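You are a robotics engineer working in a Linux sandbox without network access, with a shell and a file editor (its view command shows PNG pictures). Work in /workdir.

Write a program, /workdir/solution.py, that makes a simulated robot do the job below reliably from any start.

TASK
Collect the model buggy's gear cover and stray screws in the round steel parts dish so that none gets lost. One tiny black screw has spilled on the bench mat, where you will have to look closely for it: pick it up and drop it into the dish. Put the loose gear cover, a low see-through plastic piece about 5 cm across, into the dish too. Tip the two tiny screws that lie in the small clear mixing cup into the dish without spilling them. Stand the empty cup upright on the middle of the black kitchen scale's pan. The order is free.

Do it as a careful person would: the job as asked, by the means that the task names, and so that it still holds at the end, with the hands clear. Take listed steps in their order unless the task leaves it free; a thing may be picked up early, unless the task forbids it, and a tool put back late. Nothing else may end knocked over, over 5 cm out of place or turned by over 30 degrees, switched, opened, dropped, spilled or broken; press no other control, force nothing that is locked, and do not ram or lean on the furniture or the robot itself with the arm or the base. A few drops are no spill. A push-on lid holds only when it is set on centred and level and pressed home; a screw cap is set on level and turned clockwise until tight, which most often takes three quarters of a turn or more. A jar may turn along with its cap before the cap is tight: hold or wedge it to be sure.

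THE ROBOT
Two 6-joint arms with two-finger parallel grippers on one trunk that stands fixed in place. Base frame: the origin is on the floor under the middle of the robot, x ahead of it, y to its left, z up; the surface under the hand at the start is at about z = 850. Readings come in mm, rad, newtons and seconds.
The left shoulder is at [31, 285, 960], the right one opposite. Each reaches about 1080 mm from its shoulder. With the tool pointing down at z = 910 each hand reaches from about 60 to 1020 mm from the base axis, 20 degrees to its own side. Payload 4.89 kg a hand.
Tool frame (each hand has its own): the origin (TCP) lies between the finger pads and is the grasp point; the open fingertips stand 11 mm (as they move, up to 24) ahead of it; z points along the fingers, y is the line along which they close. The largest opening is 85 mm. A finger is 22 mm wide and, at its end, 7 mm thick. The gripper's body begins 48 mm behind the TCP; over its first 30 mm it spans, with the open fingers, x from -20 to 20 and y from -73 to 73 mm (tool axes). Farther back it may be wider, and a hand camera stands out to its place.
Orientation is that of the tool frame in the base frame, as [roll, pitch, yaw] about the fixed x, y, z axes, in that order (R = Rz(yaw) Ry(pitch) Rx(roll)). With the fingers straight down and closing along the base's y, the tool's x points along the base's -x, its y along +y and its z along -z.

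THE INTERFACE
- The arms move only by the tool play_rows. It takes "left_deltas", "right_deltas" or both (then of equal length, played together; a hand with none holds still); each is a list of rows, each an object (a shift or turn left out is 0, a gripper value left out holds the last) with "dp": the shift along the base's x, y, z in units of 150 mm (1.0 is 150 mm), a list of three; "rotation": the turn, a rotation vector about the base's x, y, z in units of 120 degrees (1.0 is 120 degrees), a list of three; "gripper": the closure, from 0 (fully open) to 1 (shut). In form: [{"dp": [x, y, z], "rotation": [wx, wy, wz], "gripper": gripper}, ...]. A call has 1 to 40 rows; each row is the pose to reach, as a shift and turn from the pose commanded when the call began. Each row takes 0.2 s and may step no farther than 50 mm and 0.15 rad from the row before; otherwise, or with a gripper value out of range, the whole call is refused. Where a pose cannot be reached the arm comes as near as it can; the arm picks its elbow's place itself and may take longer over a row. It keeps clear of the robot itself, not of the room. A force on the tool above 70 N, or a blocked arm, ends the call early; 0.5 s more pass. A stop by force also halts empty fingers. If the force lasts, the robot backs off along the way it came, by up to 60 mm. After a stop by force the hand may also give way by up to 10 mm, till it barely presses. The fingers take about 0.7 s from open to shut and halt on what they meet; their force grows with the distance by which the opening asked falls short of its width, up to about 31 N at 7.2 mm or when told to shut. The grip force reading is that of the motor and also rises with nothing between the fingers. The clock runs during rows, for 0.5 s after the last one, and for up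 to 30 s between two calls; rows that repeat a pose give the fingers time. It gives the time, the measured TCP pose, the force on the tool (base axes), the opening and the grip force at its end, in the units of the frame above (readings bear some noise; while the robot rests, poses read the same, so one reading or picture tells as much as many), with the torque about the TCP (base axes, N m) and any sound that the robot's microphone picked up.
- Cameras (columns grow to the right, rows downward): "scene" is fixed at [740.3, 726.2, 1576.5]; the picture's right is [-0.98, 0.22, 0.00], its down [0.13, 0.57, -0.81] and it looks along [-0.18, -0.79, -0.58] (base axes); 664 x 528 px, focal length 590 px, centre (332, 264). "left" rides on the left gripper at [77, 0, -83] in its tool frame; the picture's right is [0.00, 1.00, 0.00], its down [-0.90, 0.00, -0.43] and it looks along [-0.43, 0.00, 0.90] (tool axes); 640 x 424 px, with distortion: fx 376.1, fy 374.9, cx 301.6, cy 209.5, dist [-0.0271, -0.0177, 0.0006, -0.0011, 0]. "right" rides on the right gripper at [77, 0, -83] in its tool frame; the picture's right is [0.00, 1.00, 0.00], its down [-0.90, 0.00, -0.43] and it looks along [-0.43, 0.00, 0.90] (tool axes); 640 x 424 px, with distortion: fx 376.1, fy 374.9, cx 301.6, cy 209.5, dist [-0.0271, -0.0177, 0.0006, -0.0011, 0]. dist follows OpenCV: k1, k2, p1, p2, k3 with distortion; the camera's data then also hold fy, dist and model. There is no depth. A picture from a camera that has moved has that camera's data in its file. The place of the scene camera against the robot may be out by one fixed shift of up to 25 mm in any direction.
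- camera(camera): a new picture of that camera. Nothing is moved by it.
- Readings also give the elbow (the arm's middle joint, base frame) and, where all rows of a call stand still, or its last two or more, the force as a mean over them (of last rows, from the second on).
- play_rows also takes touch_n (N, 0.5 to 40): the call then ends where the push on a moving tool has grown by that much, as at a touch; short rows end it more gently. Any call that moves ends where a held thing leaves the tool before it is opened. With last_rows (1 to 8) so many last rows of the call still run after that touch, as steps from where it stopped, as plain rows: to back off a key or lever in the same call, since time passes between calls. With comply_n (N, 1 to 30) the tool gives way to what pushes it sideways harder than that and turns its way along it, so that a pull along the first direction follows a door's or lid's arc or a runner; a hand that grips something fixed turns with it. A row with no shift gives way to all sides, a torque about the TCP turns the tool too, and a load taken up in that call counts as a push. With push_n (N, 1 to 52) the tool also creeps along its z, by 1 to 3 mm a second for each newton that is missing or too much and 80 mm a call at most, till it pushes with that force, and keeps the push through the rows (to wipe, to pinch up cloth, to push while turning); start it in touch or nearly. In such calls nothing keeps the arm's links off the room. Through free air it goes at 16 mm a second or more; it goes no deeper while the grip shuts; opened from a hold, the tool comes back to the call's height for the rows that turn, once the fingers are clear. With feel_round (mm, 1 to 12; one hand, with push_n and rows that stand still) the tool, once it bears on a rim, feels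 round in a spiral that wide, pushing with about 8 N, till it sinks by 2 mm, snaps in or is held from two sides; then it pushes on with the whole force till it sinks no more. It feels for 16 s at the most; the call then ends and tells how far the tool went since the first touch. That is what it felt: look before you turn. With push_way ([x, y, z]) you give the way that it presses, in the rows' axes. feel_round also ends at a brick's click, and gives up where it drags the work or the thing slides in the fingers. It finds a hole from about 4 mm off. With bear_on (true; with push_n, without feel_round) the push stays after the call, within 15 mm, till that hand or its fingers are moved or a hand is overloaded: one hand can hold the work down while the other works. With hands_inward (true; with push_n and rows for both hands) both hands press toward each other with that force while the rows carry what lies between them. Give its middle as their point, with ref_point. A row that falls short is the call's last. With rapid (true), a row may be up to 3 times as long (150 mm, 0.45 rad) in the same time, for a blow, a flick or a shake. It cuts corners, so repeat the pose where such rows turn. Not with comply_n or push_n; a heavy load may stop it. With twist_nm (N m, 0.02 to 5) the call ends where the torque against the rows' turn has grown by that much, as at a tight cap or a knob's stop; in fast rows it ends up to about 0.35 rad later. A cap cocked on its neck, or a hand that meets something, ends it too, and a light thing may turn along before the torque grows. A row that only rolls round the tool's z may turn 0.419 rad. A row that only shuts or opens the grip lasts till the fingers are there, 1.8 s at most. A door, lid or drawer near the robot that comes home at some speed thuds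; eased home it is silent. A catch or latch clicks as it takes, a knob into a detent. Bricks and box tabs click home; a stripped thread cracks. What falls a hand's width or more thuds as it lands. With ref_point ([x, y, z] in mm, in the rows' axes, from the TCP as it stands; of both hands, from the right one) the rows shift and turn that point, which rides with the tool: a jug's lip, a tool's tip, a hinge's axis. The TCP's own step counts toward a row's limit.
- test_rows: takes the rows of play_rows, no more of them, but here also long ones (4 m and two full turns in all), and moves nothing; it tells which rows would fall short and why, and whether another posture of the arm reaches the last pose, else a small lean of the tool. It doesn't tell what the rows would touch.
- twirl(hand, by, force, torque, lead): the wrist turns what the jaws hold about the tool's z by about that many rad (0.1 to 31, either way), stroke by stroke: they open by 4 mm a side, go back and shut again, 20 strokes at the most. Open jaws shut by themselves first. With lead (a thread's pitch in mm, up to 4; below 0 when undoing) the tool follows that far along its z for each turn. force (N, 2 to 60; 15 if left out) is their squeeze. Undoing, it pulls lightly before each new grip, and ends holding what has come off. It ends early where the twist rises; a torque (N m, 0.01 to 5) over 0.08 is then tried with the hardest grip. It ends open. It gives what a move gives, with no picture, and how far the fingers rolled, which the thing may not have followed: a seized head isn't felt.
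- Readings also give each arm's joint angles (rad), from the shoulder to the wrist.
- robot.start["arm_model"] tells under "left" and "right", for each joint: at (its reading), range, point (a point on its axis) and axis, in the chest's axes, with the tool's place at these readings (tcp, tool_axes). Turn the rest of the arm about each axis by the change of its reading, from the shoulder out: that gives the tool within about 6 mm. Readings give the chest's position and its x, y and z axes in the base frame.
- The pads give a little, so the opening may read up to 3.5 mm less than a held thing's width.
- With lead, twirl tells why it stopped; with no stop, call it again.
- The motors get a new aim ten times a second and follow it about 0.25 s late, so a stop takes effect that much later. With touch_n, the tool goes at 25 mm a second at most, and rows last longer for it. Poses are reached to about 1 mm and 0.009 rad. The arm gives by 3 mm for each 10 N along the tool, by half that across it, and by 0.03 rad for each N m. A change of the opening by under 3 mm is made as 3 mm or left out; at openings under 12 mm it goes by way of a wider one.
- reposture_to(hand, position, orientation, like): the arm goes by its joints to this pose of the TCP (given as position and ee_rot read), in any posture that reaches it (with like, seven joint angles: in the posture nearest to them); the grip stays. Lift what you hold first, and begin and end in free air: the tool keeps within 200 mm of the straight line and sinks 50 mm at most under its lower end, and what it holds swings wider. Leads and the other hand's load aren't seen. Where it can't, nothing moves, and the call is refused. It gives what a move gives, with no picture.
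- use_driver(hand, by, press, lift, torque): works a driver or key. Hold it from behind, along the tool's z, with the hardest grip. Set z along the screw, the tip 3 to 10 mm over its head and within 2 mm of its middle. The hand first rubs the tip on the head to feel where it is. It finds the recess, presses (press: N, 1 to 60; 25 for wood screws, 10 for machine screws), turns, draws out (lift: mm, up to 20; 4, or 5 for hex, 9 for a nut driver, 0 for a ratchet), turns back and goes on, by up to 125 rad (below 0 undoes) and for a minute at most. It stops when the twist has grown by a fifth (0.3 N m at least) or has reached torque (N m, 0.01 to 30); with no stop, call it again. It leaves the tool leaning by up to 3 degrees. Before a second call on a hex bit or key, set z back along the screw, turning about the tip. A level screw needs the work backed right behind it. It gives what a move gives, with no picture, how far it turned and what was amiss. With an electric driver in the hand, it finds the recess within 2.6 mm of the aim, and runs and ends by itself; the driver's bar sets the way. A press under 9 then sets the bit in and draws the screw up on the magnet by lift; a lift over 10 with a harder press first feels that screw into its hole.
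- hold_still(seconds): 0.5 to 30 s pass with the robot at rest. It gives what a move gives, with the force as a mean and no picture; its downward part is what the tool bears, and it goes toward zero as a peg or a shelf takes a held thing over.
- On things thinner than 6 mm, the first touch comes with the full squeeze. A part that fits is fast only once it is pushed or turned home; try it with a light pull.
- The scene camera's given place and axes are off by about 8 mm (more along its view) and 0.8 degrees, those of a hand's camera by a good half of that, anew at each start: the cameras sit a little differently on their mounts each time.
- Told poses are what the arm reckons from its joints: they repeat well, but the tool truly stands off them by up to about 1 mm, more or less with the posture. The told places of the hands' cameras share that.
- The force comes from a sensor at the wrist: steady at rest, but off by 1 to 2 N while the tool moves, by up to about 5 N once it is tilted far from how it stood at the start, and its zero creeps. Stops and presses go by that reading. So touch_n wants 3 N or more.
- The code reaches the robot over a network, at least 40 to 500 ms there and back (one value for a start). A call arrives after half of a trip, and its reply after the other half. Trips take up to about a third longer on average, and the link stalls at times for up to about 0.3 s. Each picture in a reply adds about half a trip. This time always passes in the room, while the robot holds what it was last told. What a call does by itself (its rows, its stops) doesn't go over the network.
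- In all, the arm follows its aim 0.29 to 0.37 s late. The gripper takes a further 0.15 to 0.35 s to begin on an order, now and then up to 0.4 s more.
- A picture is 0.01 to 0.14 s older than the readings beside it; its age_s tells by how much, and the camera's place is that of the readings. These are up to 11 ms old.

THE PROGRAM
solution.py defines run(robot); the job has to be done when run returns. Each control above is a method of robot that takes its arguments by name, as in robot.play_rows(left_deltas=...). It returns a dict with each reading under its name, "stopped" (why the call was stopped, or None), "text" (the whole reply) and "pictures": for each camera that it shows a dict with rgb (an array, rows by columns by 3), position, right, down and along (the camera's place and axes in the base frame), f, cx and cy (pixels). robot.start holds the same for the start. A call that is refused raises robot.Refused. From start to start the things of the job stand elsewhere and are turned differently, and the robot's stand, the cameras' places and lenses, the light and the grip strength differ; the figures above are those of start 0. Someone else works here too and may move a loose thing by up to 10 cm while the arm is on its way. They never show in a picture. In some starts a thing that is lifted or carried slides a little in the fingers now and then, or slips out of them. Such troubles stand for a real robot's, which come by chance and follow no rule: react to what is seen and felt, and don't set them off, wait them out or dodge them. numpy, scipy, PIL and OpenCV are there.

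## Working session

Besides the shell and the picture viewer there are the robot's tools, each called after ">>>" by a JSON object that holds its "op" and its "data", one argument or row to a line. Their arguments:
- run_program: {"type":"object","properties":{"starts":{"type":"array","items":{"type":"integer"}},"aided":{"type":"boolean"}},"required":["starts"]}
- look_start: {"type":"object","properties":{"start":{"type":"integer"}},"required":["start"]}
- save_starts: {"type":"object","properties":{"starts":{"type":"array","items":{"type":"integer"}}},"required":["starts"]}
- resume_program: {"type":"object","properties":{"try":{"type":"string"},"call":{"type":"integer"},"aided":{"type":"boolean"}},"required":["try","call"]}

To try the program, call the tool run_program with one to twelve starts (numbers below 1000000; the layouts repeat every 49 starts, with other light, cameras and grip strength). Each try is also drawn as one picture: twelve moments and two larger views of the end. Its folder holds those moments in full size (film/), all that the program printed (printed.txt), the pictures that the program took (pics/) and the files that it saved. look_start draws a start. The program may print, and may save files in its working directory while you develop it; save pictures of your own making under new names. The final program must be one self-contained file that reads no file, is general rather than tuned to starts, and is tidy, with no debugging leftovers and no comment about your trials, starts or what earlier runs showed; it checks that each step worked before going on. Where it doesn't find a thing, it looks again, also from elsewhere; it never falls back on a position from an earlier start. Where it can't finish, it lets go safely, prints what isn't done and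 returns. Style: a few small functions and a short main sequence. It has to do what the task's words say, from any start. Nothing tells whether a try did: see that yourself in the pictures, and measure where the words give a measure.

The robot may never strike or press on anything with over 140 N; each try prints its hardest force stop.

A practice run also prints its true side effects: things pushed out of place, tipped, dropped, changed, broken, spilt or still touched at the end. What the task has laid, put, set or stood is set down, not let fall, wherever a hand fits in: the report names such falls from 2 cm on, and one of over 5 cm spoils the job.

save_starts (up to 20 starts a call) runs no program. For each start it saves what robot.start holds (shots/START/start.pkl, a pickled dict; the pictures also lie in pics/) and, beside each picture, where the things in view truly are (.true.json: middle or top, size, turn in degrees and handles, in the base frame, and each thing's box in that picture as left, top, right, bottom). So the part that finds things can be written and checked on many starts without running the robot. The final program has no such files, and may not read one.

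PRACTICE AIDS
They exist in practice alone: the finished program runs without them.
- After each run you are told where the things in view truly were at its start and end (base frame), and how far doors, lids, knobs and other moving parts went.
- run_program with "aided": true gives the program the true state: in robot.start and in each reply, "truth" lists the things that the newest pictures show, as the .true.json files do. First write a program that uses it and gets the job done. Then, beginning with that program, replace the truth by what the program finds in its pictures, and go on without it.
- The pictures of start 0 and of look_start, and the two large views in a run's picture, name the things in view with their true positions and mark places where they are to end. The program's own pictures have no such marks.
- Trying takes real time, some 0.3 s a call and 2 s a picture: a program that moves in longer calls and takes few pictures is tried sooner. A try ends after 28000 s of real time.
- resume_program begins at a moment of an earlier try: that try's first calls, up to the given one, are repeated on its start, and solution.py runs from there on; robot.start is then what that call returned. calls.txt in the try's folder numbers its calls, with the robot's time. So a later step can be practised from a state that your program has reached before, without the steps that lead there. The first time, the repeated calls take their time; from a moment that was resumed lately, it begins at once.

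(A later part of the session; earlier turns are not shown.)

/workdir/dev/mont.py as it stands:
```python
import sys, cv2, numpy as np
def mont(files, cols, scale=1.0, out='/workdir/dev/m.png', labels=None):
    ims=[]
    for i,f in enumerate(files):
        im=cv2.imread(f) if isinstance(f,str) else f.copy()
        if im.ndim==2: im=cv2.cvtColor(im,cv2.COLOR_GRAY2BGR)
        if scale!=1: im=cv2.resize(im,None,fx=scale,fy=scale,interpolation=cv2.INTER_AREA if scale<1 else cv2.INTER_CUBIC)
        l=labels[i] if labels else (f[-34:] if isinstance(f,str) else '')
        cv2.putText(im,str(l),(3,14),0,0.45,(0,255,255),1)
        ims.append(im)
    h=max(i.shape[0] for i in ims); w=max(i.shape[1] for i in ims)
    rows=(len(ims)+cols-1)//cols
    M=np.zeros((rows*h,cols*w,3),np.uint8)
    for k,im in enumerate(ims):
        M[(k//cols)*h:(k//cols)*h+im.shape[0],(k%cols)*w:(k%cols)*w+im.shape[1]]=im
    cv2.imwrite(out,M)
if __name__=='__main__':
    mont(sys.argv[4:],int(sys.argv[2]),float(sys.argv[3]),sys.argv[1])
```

>>> {"op": "run_program", "data": {
  "starts": [1,2,3,4,5,6],
  "aided": true
}}

```text
start 1: the program ran to its end; ended at 230 s after 163 calls; force stops 0; side effects: none; picture: runs/007_start1/film.png
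truly, at the start (base frame, mm): steel parts dish middle [441.0, -257.0, 871.0], turned -23.0 degrees; clear gear cover middle [949.0, -1.0, 858.0], turned -74.0 degrees; mixing cup middle [501.0, -21.0, 878.0], turned -40.0 degrees; kitchen scale pan top [458.0, 290.0, 868.0], turned -90.0 degrees; kitchen scale tare button middle [354.0, 235.0, 869.0], slid to -0.0 (shut 0.0, open 2.0); kitchen scale middle [440.0, 290.0, 859.0], turned -90.0 degrees; ribbed front wheel middle [640.0, 200.0, 877.0], turned 0.0 degrees; front suspension arm middle [638.0, 237.0, 875.0], turned to -0.1 degrees (shut -2.0, open 11.0); tie rod middle [655.0, 232.0, 877.0], slid to -0.0 (shut -7.0, open 7.0); steering rack middle [653.0, 276.0, 870.0], slid to -0.0 (shut -7.0, open 7.0); drag link middle [679.0, 257.0, 879.0], slid to -0.0 (shut -6.0, open 6.0); front suspension arm middle [636.0, 314.0, 875.0], turned to -0.1 degrees (shut -2.0, open 11.0); steering bellcrank middle [665.0, 266.0, 872.0], turned to -0.0 degrees (shut -25.0, open 25.0); battery pack middle [610.0, -210.0, 858.0], turned -102.0 degrees; steering bellcrank middle [664.0, 286.0, 872.0], turned to -0.0 degrees (shut -25.0, open 25.0); tie rod middle [652.0, 318.0, 877.0], slid to -0.0 (shut -7.0, open 7.0)
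truly, at the end (base frame, mm): motor screw middle [445.0, -257.0, 867.0], turned 3.0 degrees; steel parts dish middle [441.0, -257.0, 871.0], turned -23.0 degrees; clear gear cover middle [453.0, -255.0, 873.0], turned -51.0 degrees; mixing cup middle [458.0, 290.0, 896.0], turned -23.0 degrees; cover screw middle [482.0, -278.0, 865.0], turned 49.0 degrees; cover screw middle [453.0, -278.0, 866.0], turned 85.0 degrees; kitchen scale pan top [458.0, 290.0, 868.0], turned -90.0 degrees; battery pack middle [615.0, -280.0, 858.0], turned -10.0 degrees; battery pack middle [610.0, -210.0, 858.0], turned -102.0 degrees; battery pack middle [680.0, -250.0, 858.0], turned -82.0 degrees; brushed motor middle [705.0, -175.0, 866.0], turned -90.0 degrees; brushed motor middle [690.0, -120.0, 866.0], turned -90.0 degrees; charger mode dial middle [720.0, -420.0, 894.0], turned to 0.0 degrees (shut 0.0, open 90.0); pack charger middle [740.0, -410.0, 873.0], turned -90.0 degrees; charger start key middle [722.0, -458.0, 888.0], slid to -0.0 (shut 0.0, open 2.0); run-in voltage dial middle [794.0, -199.0, 884.0], turned to 0.0 degrees (shut 0.0, open 90.0)
truly, parts that move: kitchen scale tare button slides from 0 (shut) to 2 (open) mm: -0 at the start, -0 to -0 on the way, -0 at the end; front suspension arm turns from -2 (shut) to 11 (open) degrees: -0.1 at the start, -0.1 to -0.1 on the way, -0.1 at the end; tie rod slides from -7 (shut) to 7 (open) mm: -0 at the start, -0 to -0 on the way, -0 at the end; steering rack slides from -7 (shut) to 7 (open) mm: -0 at the start, -0 to -0 on the way, -0 at the end; drag link slides from -6 (shut) to 6 (open) mm: -0 at the start, -0 to -0 on the way, -0 at the end; front suspension arm turns from -2 (shut) to 11 (open) degrees: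 -0.1 at the start, -0.1 to -0.1 on the way, -0.1 at the end; steering bellcrank turns from -25 (shut) to 25 (open) degrees: -0 at the start, -0 to -0 on the way, -0 at the end; steering bellcrank turns from -25 (shut) to 25 (open) degrees: -0 at the start, -0 to -0 on the way, -0 at the end
screw lean 0.0 4.4 4.4 4.4
cup [6. 0. 9.] 0 44.9 | [7. 0. 9.] 0 44.9 | [ 6. -0. 10.] 90 44.9 | [ 7. -0. 10.] 0 44.9 | [ 7. -0.  9.] 0 44.9
SHORT right [4.1159e+02 2.7612e+02 9.4527e+02 3.0000e-01 8.7000e-01] [4.204e+02 2.789e+02 9.380e+02 3.000e-01 8.700e-01]
cover right 20.0  [-9. -3. 24.] 1 34.5 | [-9. -2. 24.] 1 34.5 | [-9. -2. 24.] 1 34.1

start 2: the program ran to its end; ended at 213 s after 165 calls; force stops 0; side effects: none; picture: runs/007_start2/film.png
truly, at the start (base frame, mm): steel parts dish middle [461.0, -41.0, 871.0], turned 178.0 degrees; clear gear cover middle [984.0, 34.0, 858.0], turned 101.0 degrees; mixing cup middle [555.0, 84.0, 878.0], turned 45.0 degrees; kitchen scale pan top [508.0, 240.0, 868.0], turned -90.0 degrees; kitchen scale middle [490.0, 240.0, 859.0], turned -90.0 degrees; kitchen scale tare button middle [404.0, 185.0, 869.0], slid to -0.0 (shut 0.0, open 2.0); ribbed front wheel middle [688.0, 298.0, 877.0], turned -3.0 degrees; steering knuckle middle [688.0, 291.0, 877.0], turned to -0.0 degrees (shut -25.0, open 25.0); battery pack middle [660.0, -260.0, 858.0], turned -102.0 degrees; front suspension arm middle [686.0, 264.0, 875.0], turned to -0.1 degrees (shut -2.0, open 11.0)
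truly, at the end (base frame, mm): motor screw middle [462.0, -41.0, 866.0], turned 4.0 degrees; steel parts dish middle [461.0, -41.0, 871.0], turned 178.0 degrees; clear gear cover middle [462.0, -43.0, 875.0], turned 74.0 degrees; mixing cup middle [510.0, 242.0, 896.0], turned 95.0 degrees; cover screw middle [457.0, -15.0, 866.0], turned 121.0 degrees; cover screw middle [504.0, -82.0, 865.0], turned -28.0 degrees; kitchen scale pan top [508.0, 240.0, 868.0], turned -90.0 degrees; kitchen scale tare button middle [404.0, 185.0, 869.0], slid to -0.0 (shut 0.0, open 2.0); ribbed front wheel middle [690.0, 150.0, 877.0], turned 0.0 degrees; brushed motor middle [740.0, -170.0, 866.0], turned -90.0 degrees; cross wrench middle [765.0, -29.0, 854.0], turned -104.0 degrees; steering knuckle middle [690.0, 159.0, 877.0], turned to -0.0 degrees (shut -25.0, open 25.0); battery pack middle [660.0, -260.0, 858.0], turned -102.0 degrees; kitchen scale middle [490.0, 240.0, 859.0], turned -90.0 degrees; front suspension arm middle [688.0, 187.0, 875.0], turned to -0.1 degrees (shut -2.0, open 11.0); tie rod middle [705.0, 182.0, 877.0], slid to -0.0 (shut -7.0, open 7.0)
truly, parts that move: kitchen scale tare button slides from 0 (shut) to 2 (open) mm: -0 at the start, -0 to -0 on the way, -0 at the end; steering knuckle turns from -25 (shut) to 25 (open) degrees: -0 at the start, -0 to -0 on the way, -0 at the end; front suspension arm turns from -2 (shut) to 11 (open) degrees: -0.1 at the start, -0.1 to -0.1 on the way, -0.1 at the end; front suspension arm turns from -2 (shut) to 11 (open) degrees: -0.1 at the start, -0.1 to -0.1 on the way, -0.1 at the end; tie rod slides from -7 (shut) to 7 (open) mm: -0 at the start, -0 to -0 on the way, -0 at the end; servo tester switch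 slides from 0 (shut) to 8 (open) mm: 0 at the start, 0 to 0 on the way, 0 at the end; servo tester knob turns from -70 (shut) to 70 (open) degrees: -0 at the start, -0 to -0 on the way, -0 at the end; steering rack slides from -7 (shut) to 7 (open) mm: -0 at the start, -0 to -0 on the way, -0 at the end
screw lean 0.0 4.4 4.4 4.4
cup [ 7. -0.  9.] 0 44.0 | [ 7. -0.  9.] 1 44.0 | [5. 0. 8.] 90 43.6 | [ 1. -0.  8.] 6 43.2 | [-1. -0.  5.] 3 42.8
cover left 25.0  [-0. -1. 21.] 1 33.2 | [ 0. -1. 21.] 1 33.2 | [-0. -0. 22.] 1 33.2

start 3: the program ran to its end; ended at 236 s after 165 calls; force stops 0; side effects: none; picture: runs/007_start3/film.png
truly, at the start (base frame, mm): steel parts dish middle [570.0, -195.0, 871.0], turned -74.0 degrees; clear gear cover middle [785.0, 60.0, 858.0], turned -132.0 degrees; mixing cup middle [692.0, 32.0, 878.0], turned 54.0 degrees; kitchen scale pan top [608.0, 240.0, 868.0], turned -90.0 degrees; kitchen scale tare button middle [504.0, 185.0, 869.0], slid to -0.0 (shut 0.0, open 2.0); kitchen scale middle [590.0, 240.0, 859.0], turned -90.0 degrees; battery pack middle [760.0, -260.0, 858.0], turned -102.0 degrees; battery pack middle [765.0, -330.0, 858.0], turned -10.0 degrees
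truly, at the end (base frame, mm): steel parts dish middle [570.0, -195.0, 871.0], turned -74.0 degrees; clear gear cover middle [570.0, -195.0, 873.0], turned -154.0 degrees; mixing cup middle [608.0, 240.0, 896.0], turned 71.0 degrees; cover screw middle [582.0, -239.0, 865.0], turned -151.0 degrees; cover screw middle [576.0, -197.0, 865.0], turned -170.0 degrees; kitchen scale pan top [608.0, 240.0, 868.0], turned -90.0 degrees; battery pack middle [760.0, -260.0, 858.0], turned -102.0 degrees; battery pack middle [765.0, -330.0, 858.0], turned -10.0 degrees; brushed motor middle [840.0, -170.0, 866.0], turned -90.0 degrees; brushed motor middle [855.0, -225.0, 866.0], turned -90.0 degrees; battery pack middle [830.0, -300.0, 858.0], turned -82.0 degrees; cross wrench middle [865.0, -29.0, 854.0], turned -104.0 degrees; run-in stand switch middle [941.0, -198.0, 880.0], slid to 0.0 (shut 0.0, open 8.0); run-in voltage dial middle [944.0, -249.0, 884.0], turned to 0.0 degrees (shut 0.0, open 90.0); motor run-in stand middle [970.0, -245.0, 871.0], turned -90.0 degrees; pinion gear middle [892.0, 44.0, 854.0], turned 110.0 degrees
truly, parts that move: kitchen scale tare button slides from 0 (shut) to 2 (open) mm: -0 at the start, -0 to -0 on the way, -0 at the end; front suspension arm turns from -2 (shut) to 11 (open) degrees: -0.1 at the start, -0.1 to -0.1 on the way, -0.1 at the end; tie rod slides from -7 (shut) to 7 (open) mm: -0 at the start, -0 to -0 on the way, -0 at the end; servo tester switch slides from 0 (shut) to 8 (open) mm: 0 at the start, 0 to 0 on the way, 0 at the end; servo tester knob turns from -70 (shut) to 70 (open) degrees: -0 at the start, -0 to -0 on the way, -0 at the end; steering bellcrank turns from -25 (shut) to 25 (open) degrees: -0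 at the start, -0 to -0 on the way, -0 at the end; front suspension arm turns from -2 (shut) to 11 (open) degrees: -0.1 at the start, -0.1 to -0.1 on the way, -0.1 at the end; steering bellcrank turns from -25 (shut) to 25 (open) degrees: -0 at the start, -0 to -0 on the way, -0 at the end
STOP 120.5 [ 8.134e+02 -6.480e+01  1.000e+03  3.000e-01  1.000e-01] stopped in row 3 (right hand): the held thing left the tool; the commanded pose is now the measured one
SOUND 120.5 thud
screw lean 15.0 4.8 4.8 0.0
cup [8. 0. 9.] 0 44.0 | [ 8.  0. 10.] 0 44.0 | [ 7. -0.  9.] 90 44.0 | [ 8. -0. 10.] 0 44.0 | [8. 0. 9.] 0 44.0
cover left 0.0  [-0.  1. 16.] 1 46.1 | [ 0.  1. 16.] 1 46.1 | [ 0.  0. 16.] 1 46.1

start 4: the program ran to its end; ended at 241 s after 163 calls; force stops 0; side effects: none; picture: runs/007_start4/film.png
truly, at the start (base frame, mm): steel parts dish middle [543.0, -310.0, 871.0], turned 27.0 degrees; clear gear cover middle [892.0, -145.0, 858.0], turned 111.0 degrees; mixing cup middle [550.0, 5.0, 878.0], turned 87.0 degrees; kitchen scale pan top [558.0, 190.0, 868.0], turned -90.0 degrees; kitchen scale tare button middle [454.0, 135.0, 869.0], slid to -0.0 (shut 0.0, open 2.0); battery pack middle [710.0, -310.0, 858.0], turned -102.0 degrees; battery pack middle [715.0, -380.0, 858.0], turned -10.0 degrees
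truly, at the end (base frame, mm): steel parts dish middle [543.0, -310.0, 871.0], turned 27.0 degrees; clear gear cover middle [536.0, -310.0, 874.0], turned 125.0 degrees; cover screw middle [546.0, -326.0, 866.0], turned 164.0 degrees; cover screw middle [550.0, -312.0, 865.0], turned -90.0 degrees; kitchen scale pan top [558.0, 190.0, 868.0], turned -90.0 degrees; battery pack middle [710.0, -310.0, 858.0], turned -102.0 degrees; battery pack middle [715.0, -380.0, 858.0], turned -10.0 degrees; battery pack middle [780.0, -350.0, 858.0], turned -82.0 degrees; brushed motor middle [790.0, -220.0, 866.0], turned -90.0 degrees
truly, parts that move: kitchen scale tare button slides from 0 (shut) to 2 (open) mm: -0 at the start, -0 to -0 on the way, -0 at the end; servo tester switch slides from 0 (shut) to 8 (open) mm: 0 at the start, 0 to 0 on the way, 0 at the end; servo tester knob turns from -70 (shut) to 70 (open) degrees: -0 at the start, -0 to -0 on the way, -0 at the end; front suspension arm turns from -2 (shut) to 11 (open) degrees: -0.1 at the start, -0.1 to -0.1 on the way, -0.1 at the end; tie rod slides from -7 (shut) to 7 (open) mm: -0 at the start, -0 to -0 on the way, -0 at the end; steering bellcrank turns from -25 (shut) to 25 (open) degrees: -0 at the start, -0 to -0 on the way, -0 at the end; front suspension arm turns from -2 (shut) to 11 (open) degrees: -0.1 at the start, -0.1 to -0.1 on the way, -0.1 at the end; front suspension arm turns from -2 (shut) to 11 (open) degrees: -0.1 at the start, -0.1 to -0.1 on the way, -0.1 at the end
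STOP 122.5 [ 8.615e+02 -4.990e+01  9.067e+02  4.000e-01  0.000e+00] stopped in row 3 (right hand): the held thing left the tool; the commanded pose is now the measured one
SHORT right [ 8.615e+02 -4.990e+01  1.000e+03  4.300e-01  0.000e+00] [ 8.611e+02 -5.050e+01  9.893e+02  4.300e-01  1.000e-02]
screw lean 0.0 0.0 0.0 0.0
cup [7. 0. 9.] 0 44.8 | [7. 0. 9.] 0 44.8 | [ 7.  1. 10.] 90 44.8 | [ 7.  1. 10.] 0 44.8 | [7. 1. 9.] 0 44.8
cover right 0.0  [ 7.  3. 16.] 0 35.2 | [ 7.  3. 19.] 2 34.4 | [ 7.  2. 18.] 2 34.4

start 5: the program ran to its end; ended at 234 s after 163 calls; force stops 0; side effects: none; picture: runs/007_start5/film.png
truly, at the start (base frame, mm): steel parts dish middle [534.0, -238.0, 871.0], turned 118.0 degrees; clear gear cover middle [933.0, -147.0, 858.0], turned -60.0 degrees; mixing cup middle [627.0, 11.0, 878.0], turned 167.0 degrees; kitchen scale pan top [558.0, 190.0, 868.0], turned -90.0 degrees; kitchen scale tare button middle [454.0, 135.0, 869.0], slid to -0.0 (shut 0.0, open 2.0); kitchen scale middle [540.0, 190.0, 859.0], turned -90.0 degrees; battery pack middle [710.0, -310.0, 858.0], turned -102.0 degrees
truly, at the end (base frame, mm): motor screw middle [534.0, -237.0, 866.0], turned 8.0 degrees; steel parts dish middle [534.0, -238.0, 871.0], turned 118.0 degrees; clear gear cover middle [539.0, -238.0, 873.0], turned -47.0 degrees; mixing cup middle [558.0, 190.0, 896.0], turned -176.0 degrees; cover screw middle [529.0, -247.0, 865.0], turned -70.0 degrees; cover screw middle [552.0, -281.0, 866.0], turned -73.0 degrees; kitchen scale pan top [558.0, 190.0, 868.0], turned -90.0 degrees; battery pack middle [710.0, -310.0, 858.0], turned -102.0 degrees; battery pack middle [715.0, -380.0, 858.0], turned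 -10.0 degrees; brushed motor middle [790.0, -220.0, 866.0], turned -90.0 degrees; brushed motor middle [805.0, -275.0, 866.0], turned -90.0 degrees; battery pack middle [780.0, -350.0, 858.0], turned -82.0 degrees; cross wrench middle [815.0, -79.0, 854.0], turned -104.0 degrees; run-in stand switch middle [891.0, -248.0, 880.0], slid to 0.0 (shut 0.0, open 8.0); run-in voltage dial middle [894.0, -299.0, 884.0], turned to 0.0 degrees (shut 0.0, open 90.0); motor run-in stand middle [920.0, -295.0, 871.0], turned -90.0 degrees
truly, parts that move: kitchen scale tare button slides from 0 (shut) to 2 (open) mm: -0 at the start, -0 to -0 on the way, -0 at the end; servo tester switch slides from 0 (shut) to 8 (open) mm: 0 at the start, 0 to 0 on the way, 0 at the end; servo tester knob turns from -70 (shut) to 70 (open) degrees: -0 at the start, -0 to -0 on the way, -0 at the end; steering knuckle turns from -25 (shut) to 25 (open) degrees: -0 at the start, -0 to -0 on the way, -0 at the end; front suspension arm turns from -2 (shut) to 11 (open) degrees: -0.1 at the start, -0.1 to -0.1 on the way, -0.1 at the end; tie rod slides from -7 (shut) to 7 (open) mm: -0 at the start, -0 to -0 on the way, -0 at the end; steering bellcrank turns from -25 (shut) to 25 (open) degrees: -0 at the start, -0 to -0 on the way, -0 at the end; pit stand turntable turns from 0 (shut) to 360 (open) degrees: 30 at the start, 30 to 30 on the way, 30 at the end
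screw lean 0.0 4.4 4.4 4.4
cup [ 8. -1.  9.] 0 44.9 | [ 8. -1.  9.] 0 44.9 | [8. 0. 9.] 90 45.2 | [ 8. -0.  9.] 0 45.2 | [ 8. -0.  9.] 0 45.2
cover right 4.0  [-4. -2. 17.] 3 35.2 | [-4. -3. 17.] 3 35.2 | [-4. -2. 17.] 3 34.8

start 6: the program ran to its end; ended at 205 s after 163 calls; force stops 0; side effects: none; picture: runs/007_start6/film.png
truly, at the start (base frame, mm): steel parts dish middle [534.0, -260.0, 871.0], turned 158.0 degrees; clear gear cover middle [752.0, -207.0, 858.0], turned -141.0 degrees; mixing cup middle [490.0, -33.0, 878.0], turned -69.0 degrees; kitchen scale pan top [558.0, 140.0, 868.0], turned -90.0 degrees; kitchen scale tare button middle [454.0, 85.0, 869.0], slid to -0.0 (shut 0.0, open 2.0)
truly, at the end (base frame, mm): motor screw middle [524.0, -262.0, 866.0], turned 10.0 degrees; steel parts dish middle [534.0, -260.0, 871.0], turned 158.0 degrees; clear gear cover middle [539.0, -268.0, 873.0], turned 104.0 degrees; cover screw middle [530.0, -258.0, 865.0], turned -115.0 degrees; cover screw middle [542.0, -274.0, 866.0], turned -159.0 degrees; kitchen scale pan top [558.0, 140.0, 868.0], turned -90.0 degrees; battery pack middle [710.0, -360.0, 858.0], turned -102.0 degrees; brushed motor middle [790.0, -270.0, 866.0], turned -90.0 degrees; battery pack middle [715.0, -430.0, 858.0], turned -10.0 degrees; brushed motor middle [805.0, -325.0, 866.0], turned -90.0 degrees; battery pack middle [780.0, -400.0, 858.0], turned -82.0 degrees; cross wrench middle [815.0, -129.0, 854.0], turned -104.0 degrees; run-in stand switch middle [891.0, -298.0, 880.0], slid to 0.0 (shut 0.0, open 8.0); run-in voltage dial middle [894.0, -349.0, 884.0], turned to 0.0 degrees (shut 0.0, open 90.0); pinion gear middle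 [842.0, -56.0, 854.0], turned 110.0 degrees; ribbed front wheel middle [740.0, 50.0, 877.0], turned 0.0 degrees
truly, parts that move: kitchen scale tare button slides from 0 (shut) to 2 (open) mm: -0 at the start, -0 to -0 on the way, -0 at the end; servo tester switch slides from 0 (shut) to 8 (open) mm: 0 at the start, 0 to 0 on the way, 0 at the end; servo tester knob turns from -70 (shut) to 70 (open) degrees: -0 at the start, -0 to -0 on the way, -0 at the end; steering knuckle turns from -25 (shut) to 25 (open) degrees: -0 at the start, -0 to -0 on the way, -0 at the end; front suspension arm turns from -2 (shut) to 11 (open) degrees: -0.1 at the start, -0.1 to -0.1 on the way, -0.1 at the end; tie rod slides from -7 (shut) to 7 (open) mm: -0 at the start, -0 to -0 on the way, -0 at the end; steering bellcrank turns from -25 (shut) to 25 (open) degrees: -0 at the start, -0 to -0 on the way, -0 at the end; pit stand turntable turns from 0 (shut) to 360 (open) degrees: 30 at the start, 30 to 30 on the way, 30 at the end
screw lean 0.0 4.8 4.8 4.4
cup [7. 0. 9.] 0 44.9 | [8. 0. 9.] 0 44.9 | [8. 0. 9.] 90 44.9 | [ 8.  1. 10.] 0 44.9 | [ 4. -0.  9.] 0 43.5
STOP 193.9 [ 5.356e+02 -2.598e+02  9.136e+02  3.000e-01 -0.000e+00] stopped in row 6 (right hand): the held thing left the tool; the commanded pose is now the measured one
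SOUND 193.9 thud
cover right 0.0  [ 0.  0. 16.] 0 48.8 | [ 0.  1. 17.] 0 48.8 | [-0. -9. 31.] 0 25.2
```

```bash
cd /workdir; cat > dev/show.py <<'E'
import sys,pickle; sys.path.insert(0,'/workdir/dev')
from mont import mont
sel=[]
for r in sys.argv[1].split(','):
    a=pickle.load(open('runs/'+r+'/scan.pkl','rb'))
    sel+=[(r,p) for p in a if p['tag'] in sys.argv[4:]]
mont([p['rgb'][...,::-1] for r,p in sel],int(sys.argv[2]),float(sys.argv[3]),labels=[r+' '+p['tag'] for r,p in sel])
E
python3 dev/show.py 007_start2,007_start4 4 0.75 pan dish dish+screw dish+cup 'cup on pan' dish3 dish+cover dish4
```

```text
(no output)
```

View /workdir/dev/m.png

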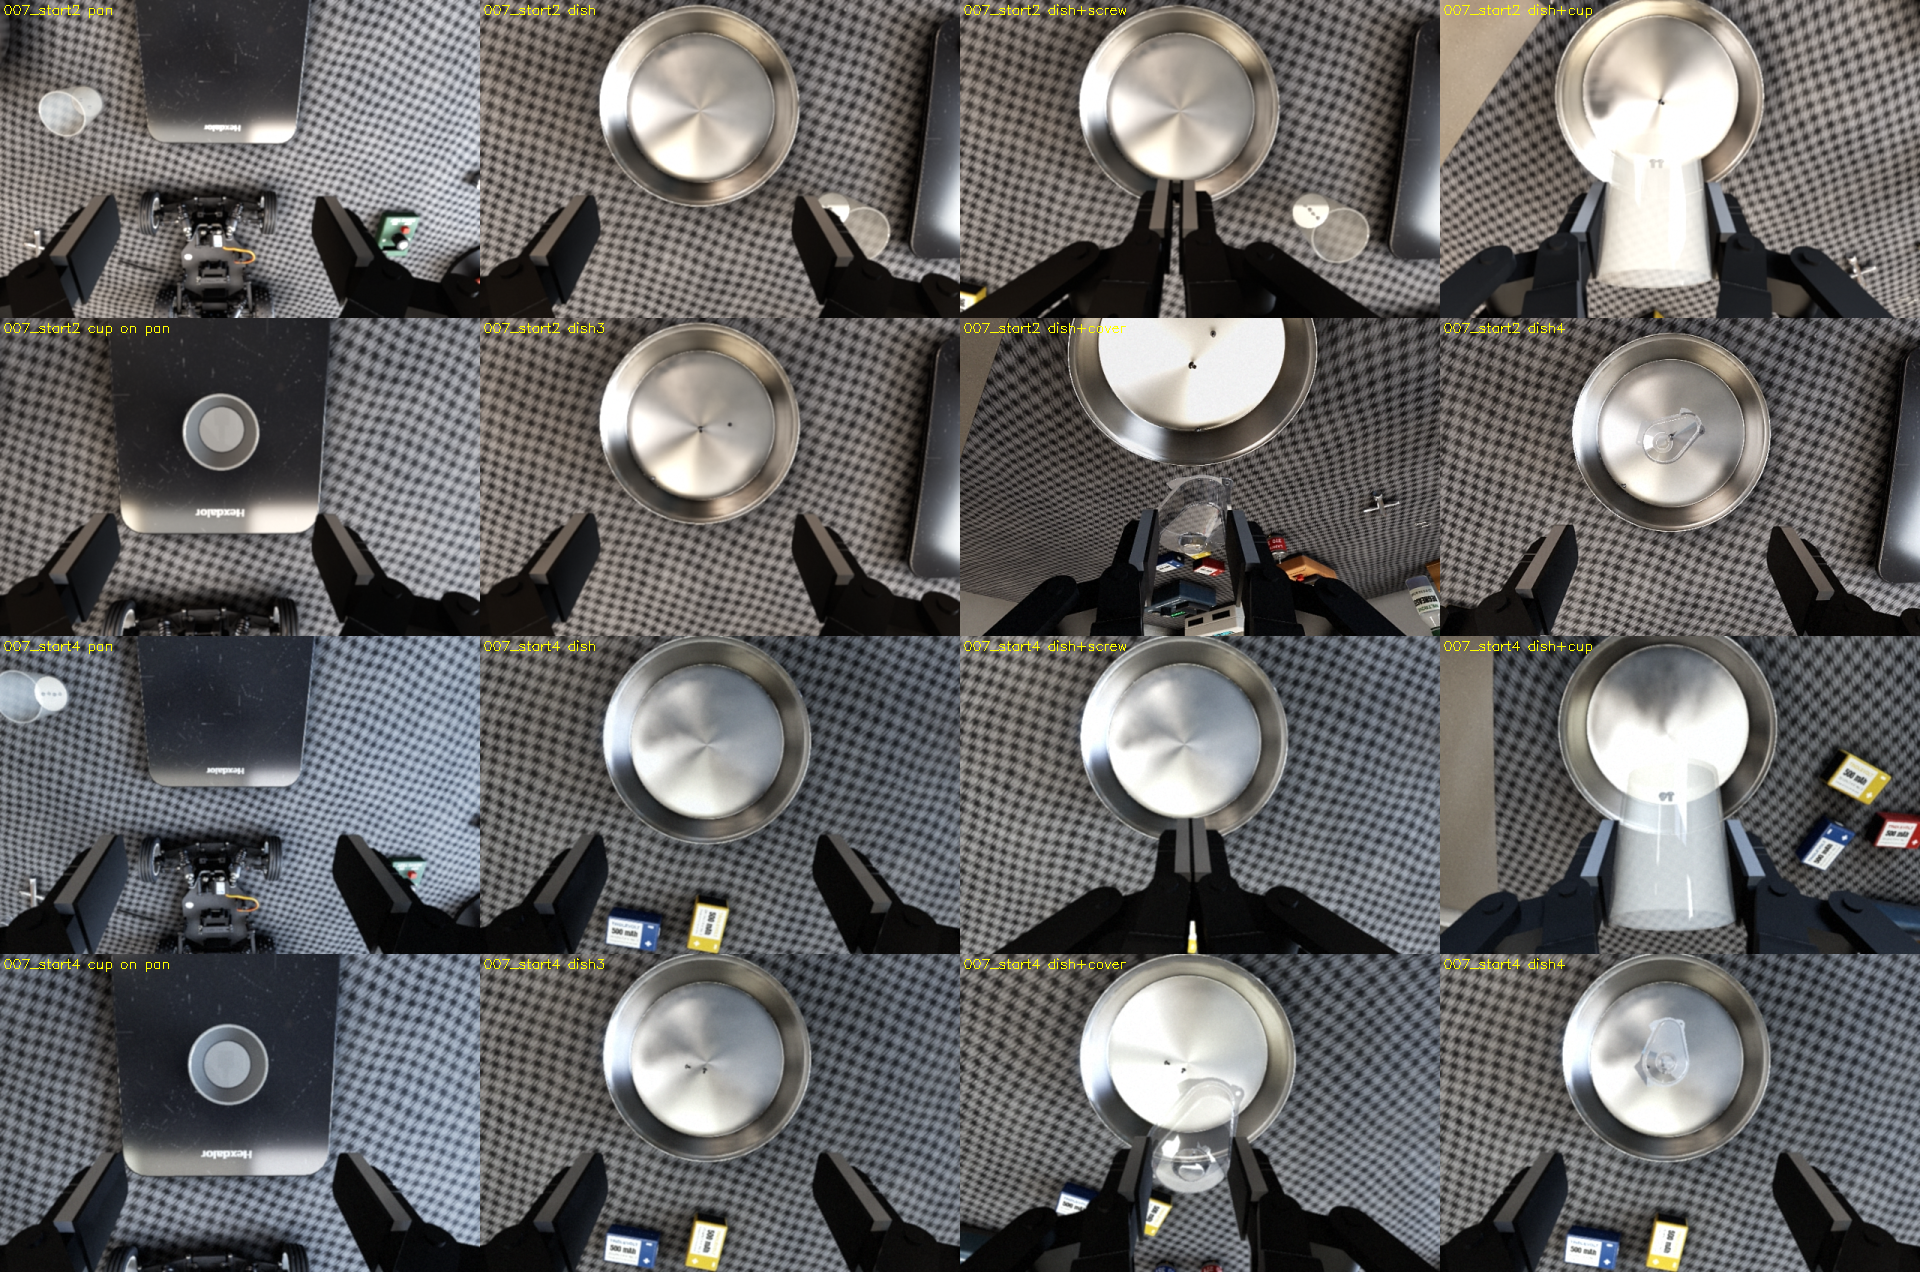

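```bash
cd /workdir; cat > dev/vis.py <<'E'
import pickle, numpy as np, cv2, time
from scipy.optimize import least_squares
from scipy.spatial.transform import Rotation as Rot
from scipy import ndimage as ndi
MAT = 850.0
class View:
    def __init__(s, pic, fix):
        s.pic, s.fix = pic, fix
        s.K = np.array([[pic['f'], 0, pic['cx']], [0, pic['fy'], pic['cy']], [0, 0, 1]])
        s.dist = np.array(pic['dist'], float)
        s.grey = pic['rgb'].astype(np.float32).mean(2)
        v, u = np.indices(s.grey.shape)
        gap = 1.55*pic['width'] - 12
        s.free = ~((v > 240) & (np.abs(u - 305) > gap) & (np.abs(u - 305) < gap + 75 + 1.6*(v - 240)))
    def frame(s, fix=None):
        fix = s.fix if fix is None else fix
        A = np.array([s.pic['right'], s.pic['down'], s.pic['along']], float).T
        return s.pic['position'] + A @ fix[:3], A @ Rot.from_rotvec(fix[3:]/500).as_matrix()
    def pixel(s, P):
        o, A = s.frame(); d = (P - o) @ A
        z = np.maximum(d[..., 2], 1); x, y = np.clip(d[..., 0]/z, -1.5, 1.5), np.clip(d[..., 1]/z, -1, 1)
        k1, k2, p1, p2, k3 = s.dist; r2 = x*x + y*y; g = 1 + r2*(k1 + r2*(k2 + r2*k3))
        u = x*g + 2*p1*x*y + p2*(r2 + 2*x*x); v = y*g + p1*(r2 + 2*y*y) + 2*p2*x*y
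        return np.stack([u*s.K[0, 0] + s.K[0, 2], v*s.K[1, 1] + s.K[1, 2]], -1).astype(np.float32)
    def sample(s, img, P):
        uv = s.pixel(P)
        return cv2.remap(np.where(s.free, img, np.nan).astype(np.float32), uv, None, cv2.INTER_LINEAR, borderValue=np.nan)
def grid(c, half, res, z=MAT):
    hx, hy = np.broadcast_to(half, 2)
    X, Y = np.meshgrid(np.arange(-hx, hx+res/2, res) + c[0], np.arange(-hy, hy+res/2, res) + c[1], indexing='ij')
    return np.stack([X, Y, np.full_like(X, z)], -1)
def blur(a, s): return cv2.GaussianBlur(a, (0, 0), s)
def weave(view, P, res):
    a = np.log(view.sample(view.grey, P) + 10); ok = np.isfinite(a); a = np.where(ok, a, np.nanmean(a) if ok.any() else 0).astype(np.float32)
    return np.clip(128 + 150*(blur(a, 1/res) - blur(a, 5/res)), 0, 255).astype(np.uint8), ok
def calibrate(views, fix, verbose=False):
    for span in (1, 1, 3):
        pairs = []
        for i, a in enumerate(views):
            for b in views[i+1:i+1+span]:
                o, A = a.frame(); P = grid(o[:2] + 100*A[:2, 2]/.43, 280, 1.0)
                (ia, oka), (ib, okb) = weave(a, P, 1), weave(b, P, 1)
                ok = ndi.minimum_filter(oka & okb, 35)
                p = np.argwhere(ok[::20, ::20])[:, ::-1].astype(np.float32)*20
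                if len(p) < 10: continue
                q, st, err = cv2.calcOpticalFlowPyrLK(ia, ib, p, None, winSize=(31, 31), maxLevel=0)
                good = (st[:, 0] > 0) & (err[:, 0] < 14)
                rays = []
                for v, k in ((a, p[good]), (b, q[good])):
                    o, A = v.frame(); rays.append((P[0, 0] + np.c_[k[:, ::-1], np.zeros(len(k))] - o) @ A)
                pairs.append((a, b, *rays))
        def ground(v, rays, f):
            o, A = v.frame(f); d = rays @ A.T
            return o[:2] + d[:, :2]*(MAT - o[2])/d[:, 2:]
        def res(f): return np.concatenate([(ground(a, ra, f) - ground(b, rb, f)).ravel() for a, b, ra, rb in pairs] + [f*0.05])
        r0 = res(fix)
        sol = least_squares(res, fix, loss='cauchy', f_scale=0.5); fix[:] = sol.x
        if verbose: print('   ', len(pairs), len(r0)//2, np.median(np.abs(r0)).round(2), np.percentile(np.abs(sol.fun), [50, 90]).round(2), fix.round(1))
def load(run):
    log = pickle.load(open(f'/workdir/runs/{run}/scan.pkl', 'rb')); fix = {'left': np.zeros(6), 'right': np.zeros(6)}
    return [View(p, fix[p['hand']]) for p in log], fix
def truth(v, n):
    return next((t for t in v.pic['truth'] if t['name'] == n), None)
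E
python3 - <<'E'
import sys; sys.path.insert(0,'dev')
from vis import *; from mont import mont
ims=[]
for s in range(1,7):
    V,fix=load(f'007_start{s}')
    for h in ('left','right'):
        t=time.time(); print(s,h)
        calibrate([v for v in V if v.pic['hand']==h and v.pic['tag']=='survey'],fix[h],True)
        if h=='right':
            f2=fix[h].copy()
            for v in V:
                if v.pic['tag']=='screw' and v.pic['pose'][2]>910 and v.pic['pose'][3]>0.5: 
                    o=v.sample(v.grey,grid(truth(v,'motor screw')['centre'],12,0.1,852.5)); o=(255*(np.nan_to_num(o)/255)**.6).astype(np.uint8); cv2.drawMarker(o,(120,120),255,0,240); ims.append(o)
            v=[v for v in V if v.pic['tag']=='screw'][-1]
            o=v.sample(v.grey,grid(truth(v,'motor screw')['centre'],12,0.1,852.5)); o=(255*(np.nan_to_num(o)/255)**.6).astype(np.uint8); cv2.drawMarker(o,(120,120),255,0,240); ims.append(o)
        calibrate([v for v in V if v.pic['hand']==h and v.pic['tag'] in('roll',)],fix[h],True) if 0 else None
        print('  t',round(time.time()-t,1))
mont(ims,6)
E
```

```text
1 left
    7 1149 1.99 [0.19 0.56] [-0.9  0.3  4.   4.1 -0.8  3.3]
    7 1148 0.2 [0.2  0.58] [-0.9  0.3  4.   4.1 -0.7  3.4]
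    16 1749 0.21 [0.18 0.51] [-0.7  0.4  3.8  4.  -0.9  3.3]
  t 1.9
1 right
    7 1051 0.99 [0.12 0.33] [-2.5  0.1 -4.4 -0.1  1.3 -0.2]
    7 1106 0.12 [0.12 0.35] [-2.6  0.1 -4.4 -0.2  1.3 -0.2]
    16 1601 0.12 [0.11 0.36] [-2.7  0.1 -4.3 -0.3  1.4 -0.2]
  t 1.9
2 left
    7 1158 1.35 [0.16 0.66] [-3.5  0.4 -6.2  1.9  0.5 -2.1]
    7 1221 0.17 [0.16 0.67] [-3.4  0.4 -6.3  1.9  0.4 -2.1]
    16 1814 0.19 [0.16 0.7 ] [-2.6  0.7 -6.5  2.  -0.1 -2.1]
  t 1.6
2 right
    7 1180 1.55 [0.23 0.66] [ 4.6  7.9 -5.   3.9  2.3 -3. ]
    7 1237 0.23 [0.23 0.65] [ 4.5  7.9 -5.   3.9  2.4 -3. ]
    16 1870 0.21 [0.2  0.54] [ 4.1  8.  -5.   4.3  2.5 -3. ]
  t 1.6
3 left
    7 1158 3.16 [0.32 9.6 ] [-1.7 -1.4 14.  -1.6 -0.1 -2.1]
    7 1139 0.23 [0.21 0.69] [-1.8 -1.6 14.1 -1.6 -0.1 -2.3]
    16 1647 0.21 [0.2  0.58] [-2.1 -1.4 14.  -1.6 -0.2 -2.2]
  t 1.5
3 right
    7 1223 1.76 [0.18 0.37] [ 2.  -0.1  7.1  0.1  0.3 -2. ]
    7 1190 0.18 [0.18 0.38] [ 1.9 -0.   7.1  0.1  0.4 -2. ]
    16 1773 0.18 [0.18 0.38] [ 1.7  0.2  6.9  0.3  0.6 -2.1]
  t 1.5
4 left
    7 1171 0.99 [0.25 0.66] [-2.3 -0.4 -2.2 -0.2 -2.6  0.5]
    7 1203 0.26 [0.26 0.65] [-2.3 -0.4 -2.2 -0.3 -2.6  0.5]
    16 1758 0.27 [0.26 0.58] [-2.1 -0.4 -2.2 -0.3 -2.8  0.1]
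  t 1.5
4 right
    7 1207 1.02 [0.17 0.43] [-2.2  7.   3.2  3.6  4.4 -1.1]
    7 1205 0.18 [0.18 0.42] [-2.3  7.   3.2  3.6  4.4 -1.1]
    16 1794 0.19 [0.18 0.4 ] [-2.4  6.8  3.3  3.4  4.4 -0.9]
  t 1.5
5 left
    7 1132 1.43 [0.14 0.4 ] [ 4.5 -1.1 -8.1 -1.  -1.1 -0.1]
    7 1195 0.15 [0.15 0.37] [ 4.6 -1.1 -8.1 -1.  -1.2 -0.1]
    16 1728 0.16 [0.16 0.4 ] [ 4.2 -0.8 -8.4 -0.7 -0.7  0. ]
  t 1.6
5 right
    7 1193 0.88 [0.11 0.31] [ 2.   0.8  2.2 -1.7  2.4 -3.3]
    7 1212 0.11 [0.11 0.33] [ 2.   0.8  2.2 -1.7  2.4 -3.3]
    16 1801 0.12 [0.13 0.32] [ 1.9  0.6  2.2 -1.7  2.5 -3.3]
  t 1.6
6 left
    7 1062 1.56 [0.13 0.75] [ 1.9 -3.   1.  -0.5  5.8  4.7]
    7 1080 0.13 [0.13 0.67] [ 1.7 -3.   1.1 -0.6  5.9  4.8]
    16 1595 0.17 [0.23 0.61] [ 2.  -2.9  0.9 -0.8  5.9  5.1]
  t 1.6
6 right
    7 1212 1.92 [0.12 0.37] [-2.   1.2 -2.3 -5.3  1.9  1.1]
    7 1285 0.12 [0.11 0.34] [-2.1  1.2 -2.3 -5.3  2.   1.1]
    16 1957 0.12 [0.12 0.33] [-1.8  1.1 -2.3 -5.4  1.9  1.1]
  t 1.6
```

View /workdir/dev/m.png

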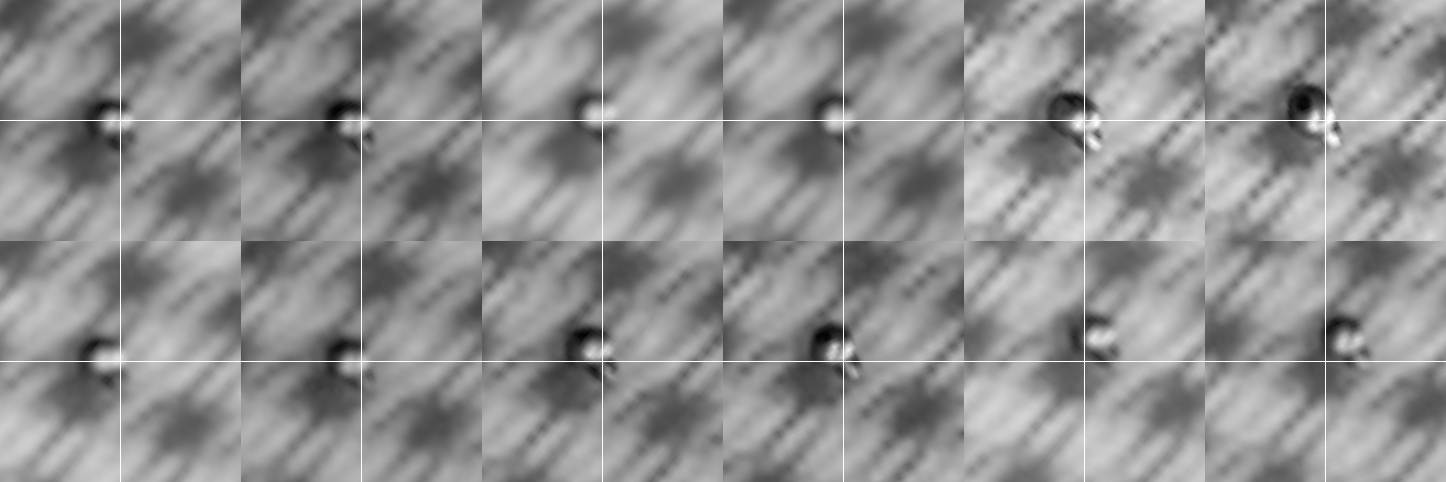

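```bash
cd /workdir; python3 - <<'E'
import sys; sys.path.insert(0,'dev')
from vis import *; from mont import mont
rng=np.random.default_rng(0); ims=[]
for s in range(1,7):
    V,fix=load(f'007_start{s}')
    h='right'; sv=[v for v in V if v.pic['hand']==h and v.pic['tag']=='survey']; ro=[v for v in V if v.pic['hand']==h and v.pic['tag']=='roll']
    calibrate(sv,fix[h]); f0=fix[h].copy()
    calibrate(ro+sv[::-1],fix[h]); f1=fix[h].copy(); 
    for v in [v for v in V if v.pic['tag']=='screw'][1:]:
        o=v.sample(v.grey,grid(truth(v,'motor screw')['centre'],12,0.1,852.5)); o=(255*(np.nan_to_num(o)/255)**.6).astype(np.uint8); cv2.drawMarker(o,(120,120),255,0,240); ims.append(o)
    out=[]
    for k in range(4):
        e=rng.normal(size=6)*[7,7,14,6,6,6]; fix[h][:]=f1+e; calibrate(ro+sv[::-1],fix[h]); out.append(f'{np.linalg.norm(e[:3]):.0f}>{np.abs(fix[h]-f1).max():.1f}')
    print(s,f0.round(1),f1.round(1),out)
mont(ims,6)
E
```

```text
1 [-2.7  0.1 -4.3 -0.3  1.4 -0.2] [-2.5 -0.4 -4.2 -0.7  1.4 -0.2] ['9>0.0', '15>28.9', '24>18.6', '8>0.0']
2 [ 4.1  8.  -5.   4.3  2.5 -3. ] [ 4.3  7.3 -5.1  3.8  2.5 -2.9] ['12>0.0', '8>0.0', '12>34.0', '12>23.0']
3 [ 1.7  0.2  6.9  0.3  0.6 -2.1] [ 2.   0.2  7.2  0.2  0.6 -2.1] ['16>19.9', '11>20.1', '26>24.0', '17>26.6']
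4 [-2.4  6.8  3.3  3.4  4.4 -0.9] [-2.6  6.8  3.4  3.3  4.6 -0.8] ['27>35.5', '14>0.0', '13>0.0', '13>28.4']
5 [ 1.9  0.6  2.2 -1.7  2.5 -3.3] [ 1.7  0.8  2.3 -1.6  2.7 -3.3] ['19>28.3', '14>0.0', '18>0.0', '21>24.4']
6 [-1.8  1.1 -2.3 -5.4  1.9  1.1] [-2.6  1.1 -2.2 -5.5  2.2  1.1] ['8>0.0', '13>18.5', '10>0.0', '19>0.0']
```

View /workdir/dev/m.png

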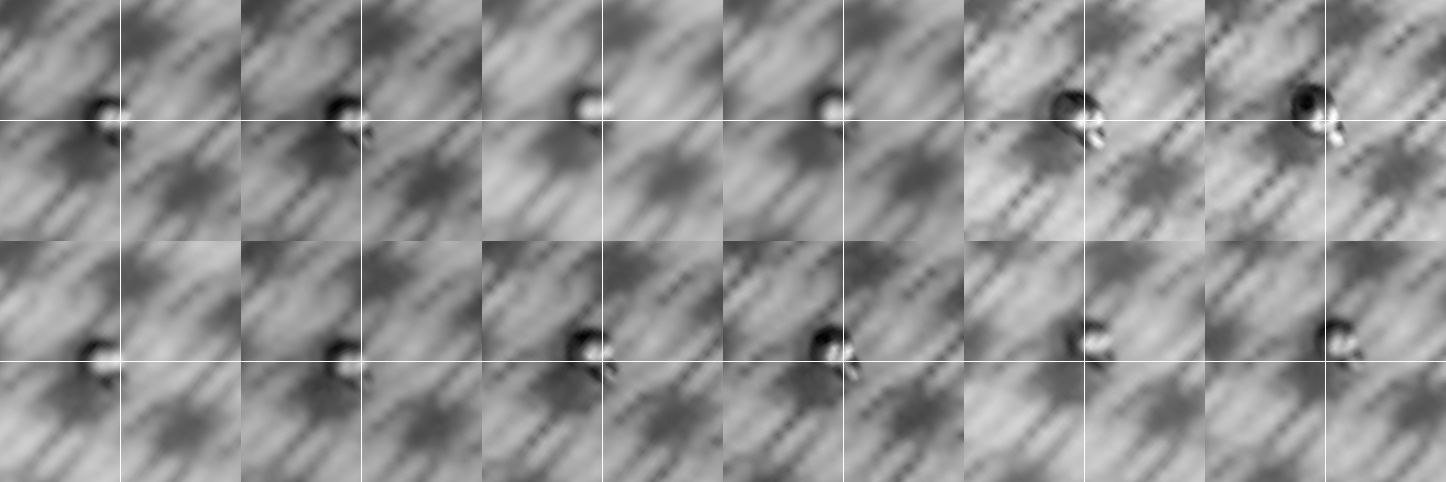

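```bash
cd /workdir; cat > dev/prep.py <<'E'
import sys; sys.path.insert(0,'/workdir/dev')
from vis import *
import os
def loadc(run):
    V,fix=load(run); f=f'/workdir/dev/fix_{run}.pkl'
    if os.path.exists(f):
        for h,v in pickle.load(open(f,'rb')).items(): fix[h][:]=v
    else:
        for h in fix:
            sv=[v for v in V if v.pic['hand']==h and v.pic['tag']=='survey']; ro=[v for v in V if v.pic['hand']==h and v.pic['tag']=='roll']
            calibrate(sv,fix[h]); calibrate(ro+sv[::-1],fix[h])
        pickle.dump(fix,open(f,'wb'))
    return V
E
python3 - <<'E'
import sys; sys.path.insert(0,'dev')
from prep import *; from mont import mont
ims=[]
K=cv2.getStructuringElement(cv2.MORPH_ELLIPSE,(13,13))
for s,i in ((2,5),(4,13),(3,14),(1,12)):
    V=loadc(f'007_start{s}'); v=[v for v in V if v.pic['tag']=='survey'][i]
    o,A=v.frame(); P=grid(o[:2]+[150,0],(200,300),1.0)
    a=np.log(np.nan_to_num(v.sample(v.grey,P),nan=0)+10); a=blur(a,0.8)
    lo=cv2.morphologyEx(a,cv2.MORPH_OPEN,K); hi=cv2.morphologyEx(a,cv2.MORPH_CLOSE,K)
    f=lambda x,a,b:(255*np.clip((x-a)/(b-a),0,1)).astype(np.uint8)
    ims+=[f(a,2.3,5.6),f(lo,2.3,5.6),f(hi-lo,0,1.6)]
mont(ims,3)
E
```

```text
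(no output)
```

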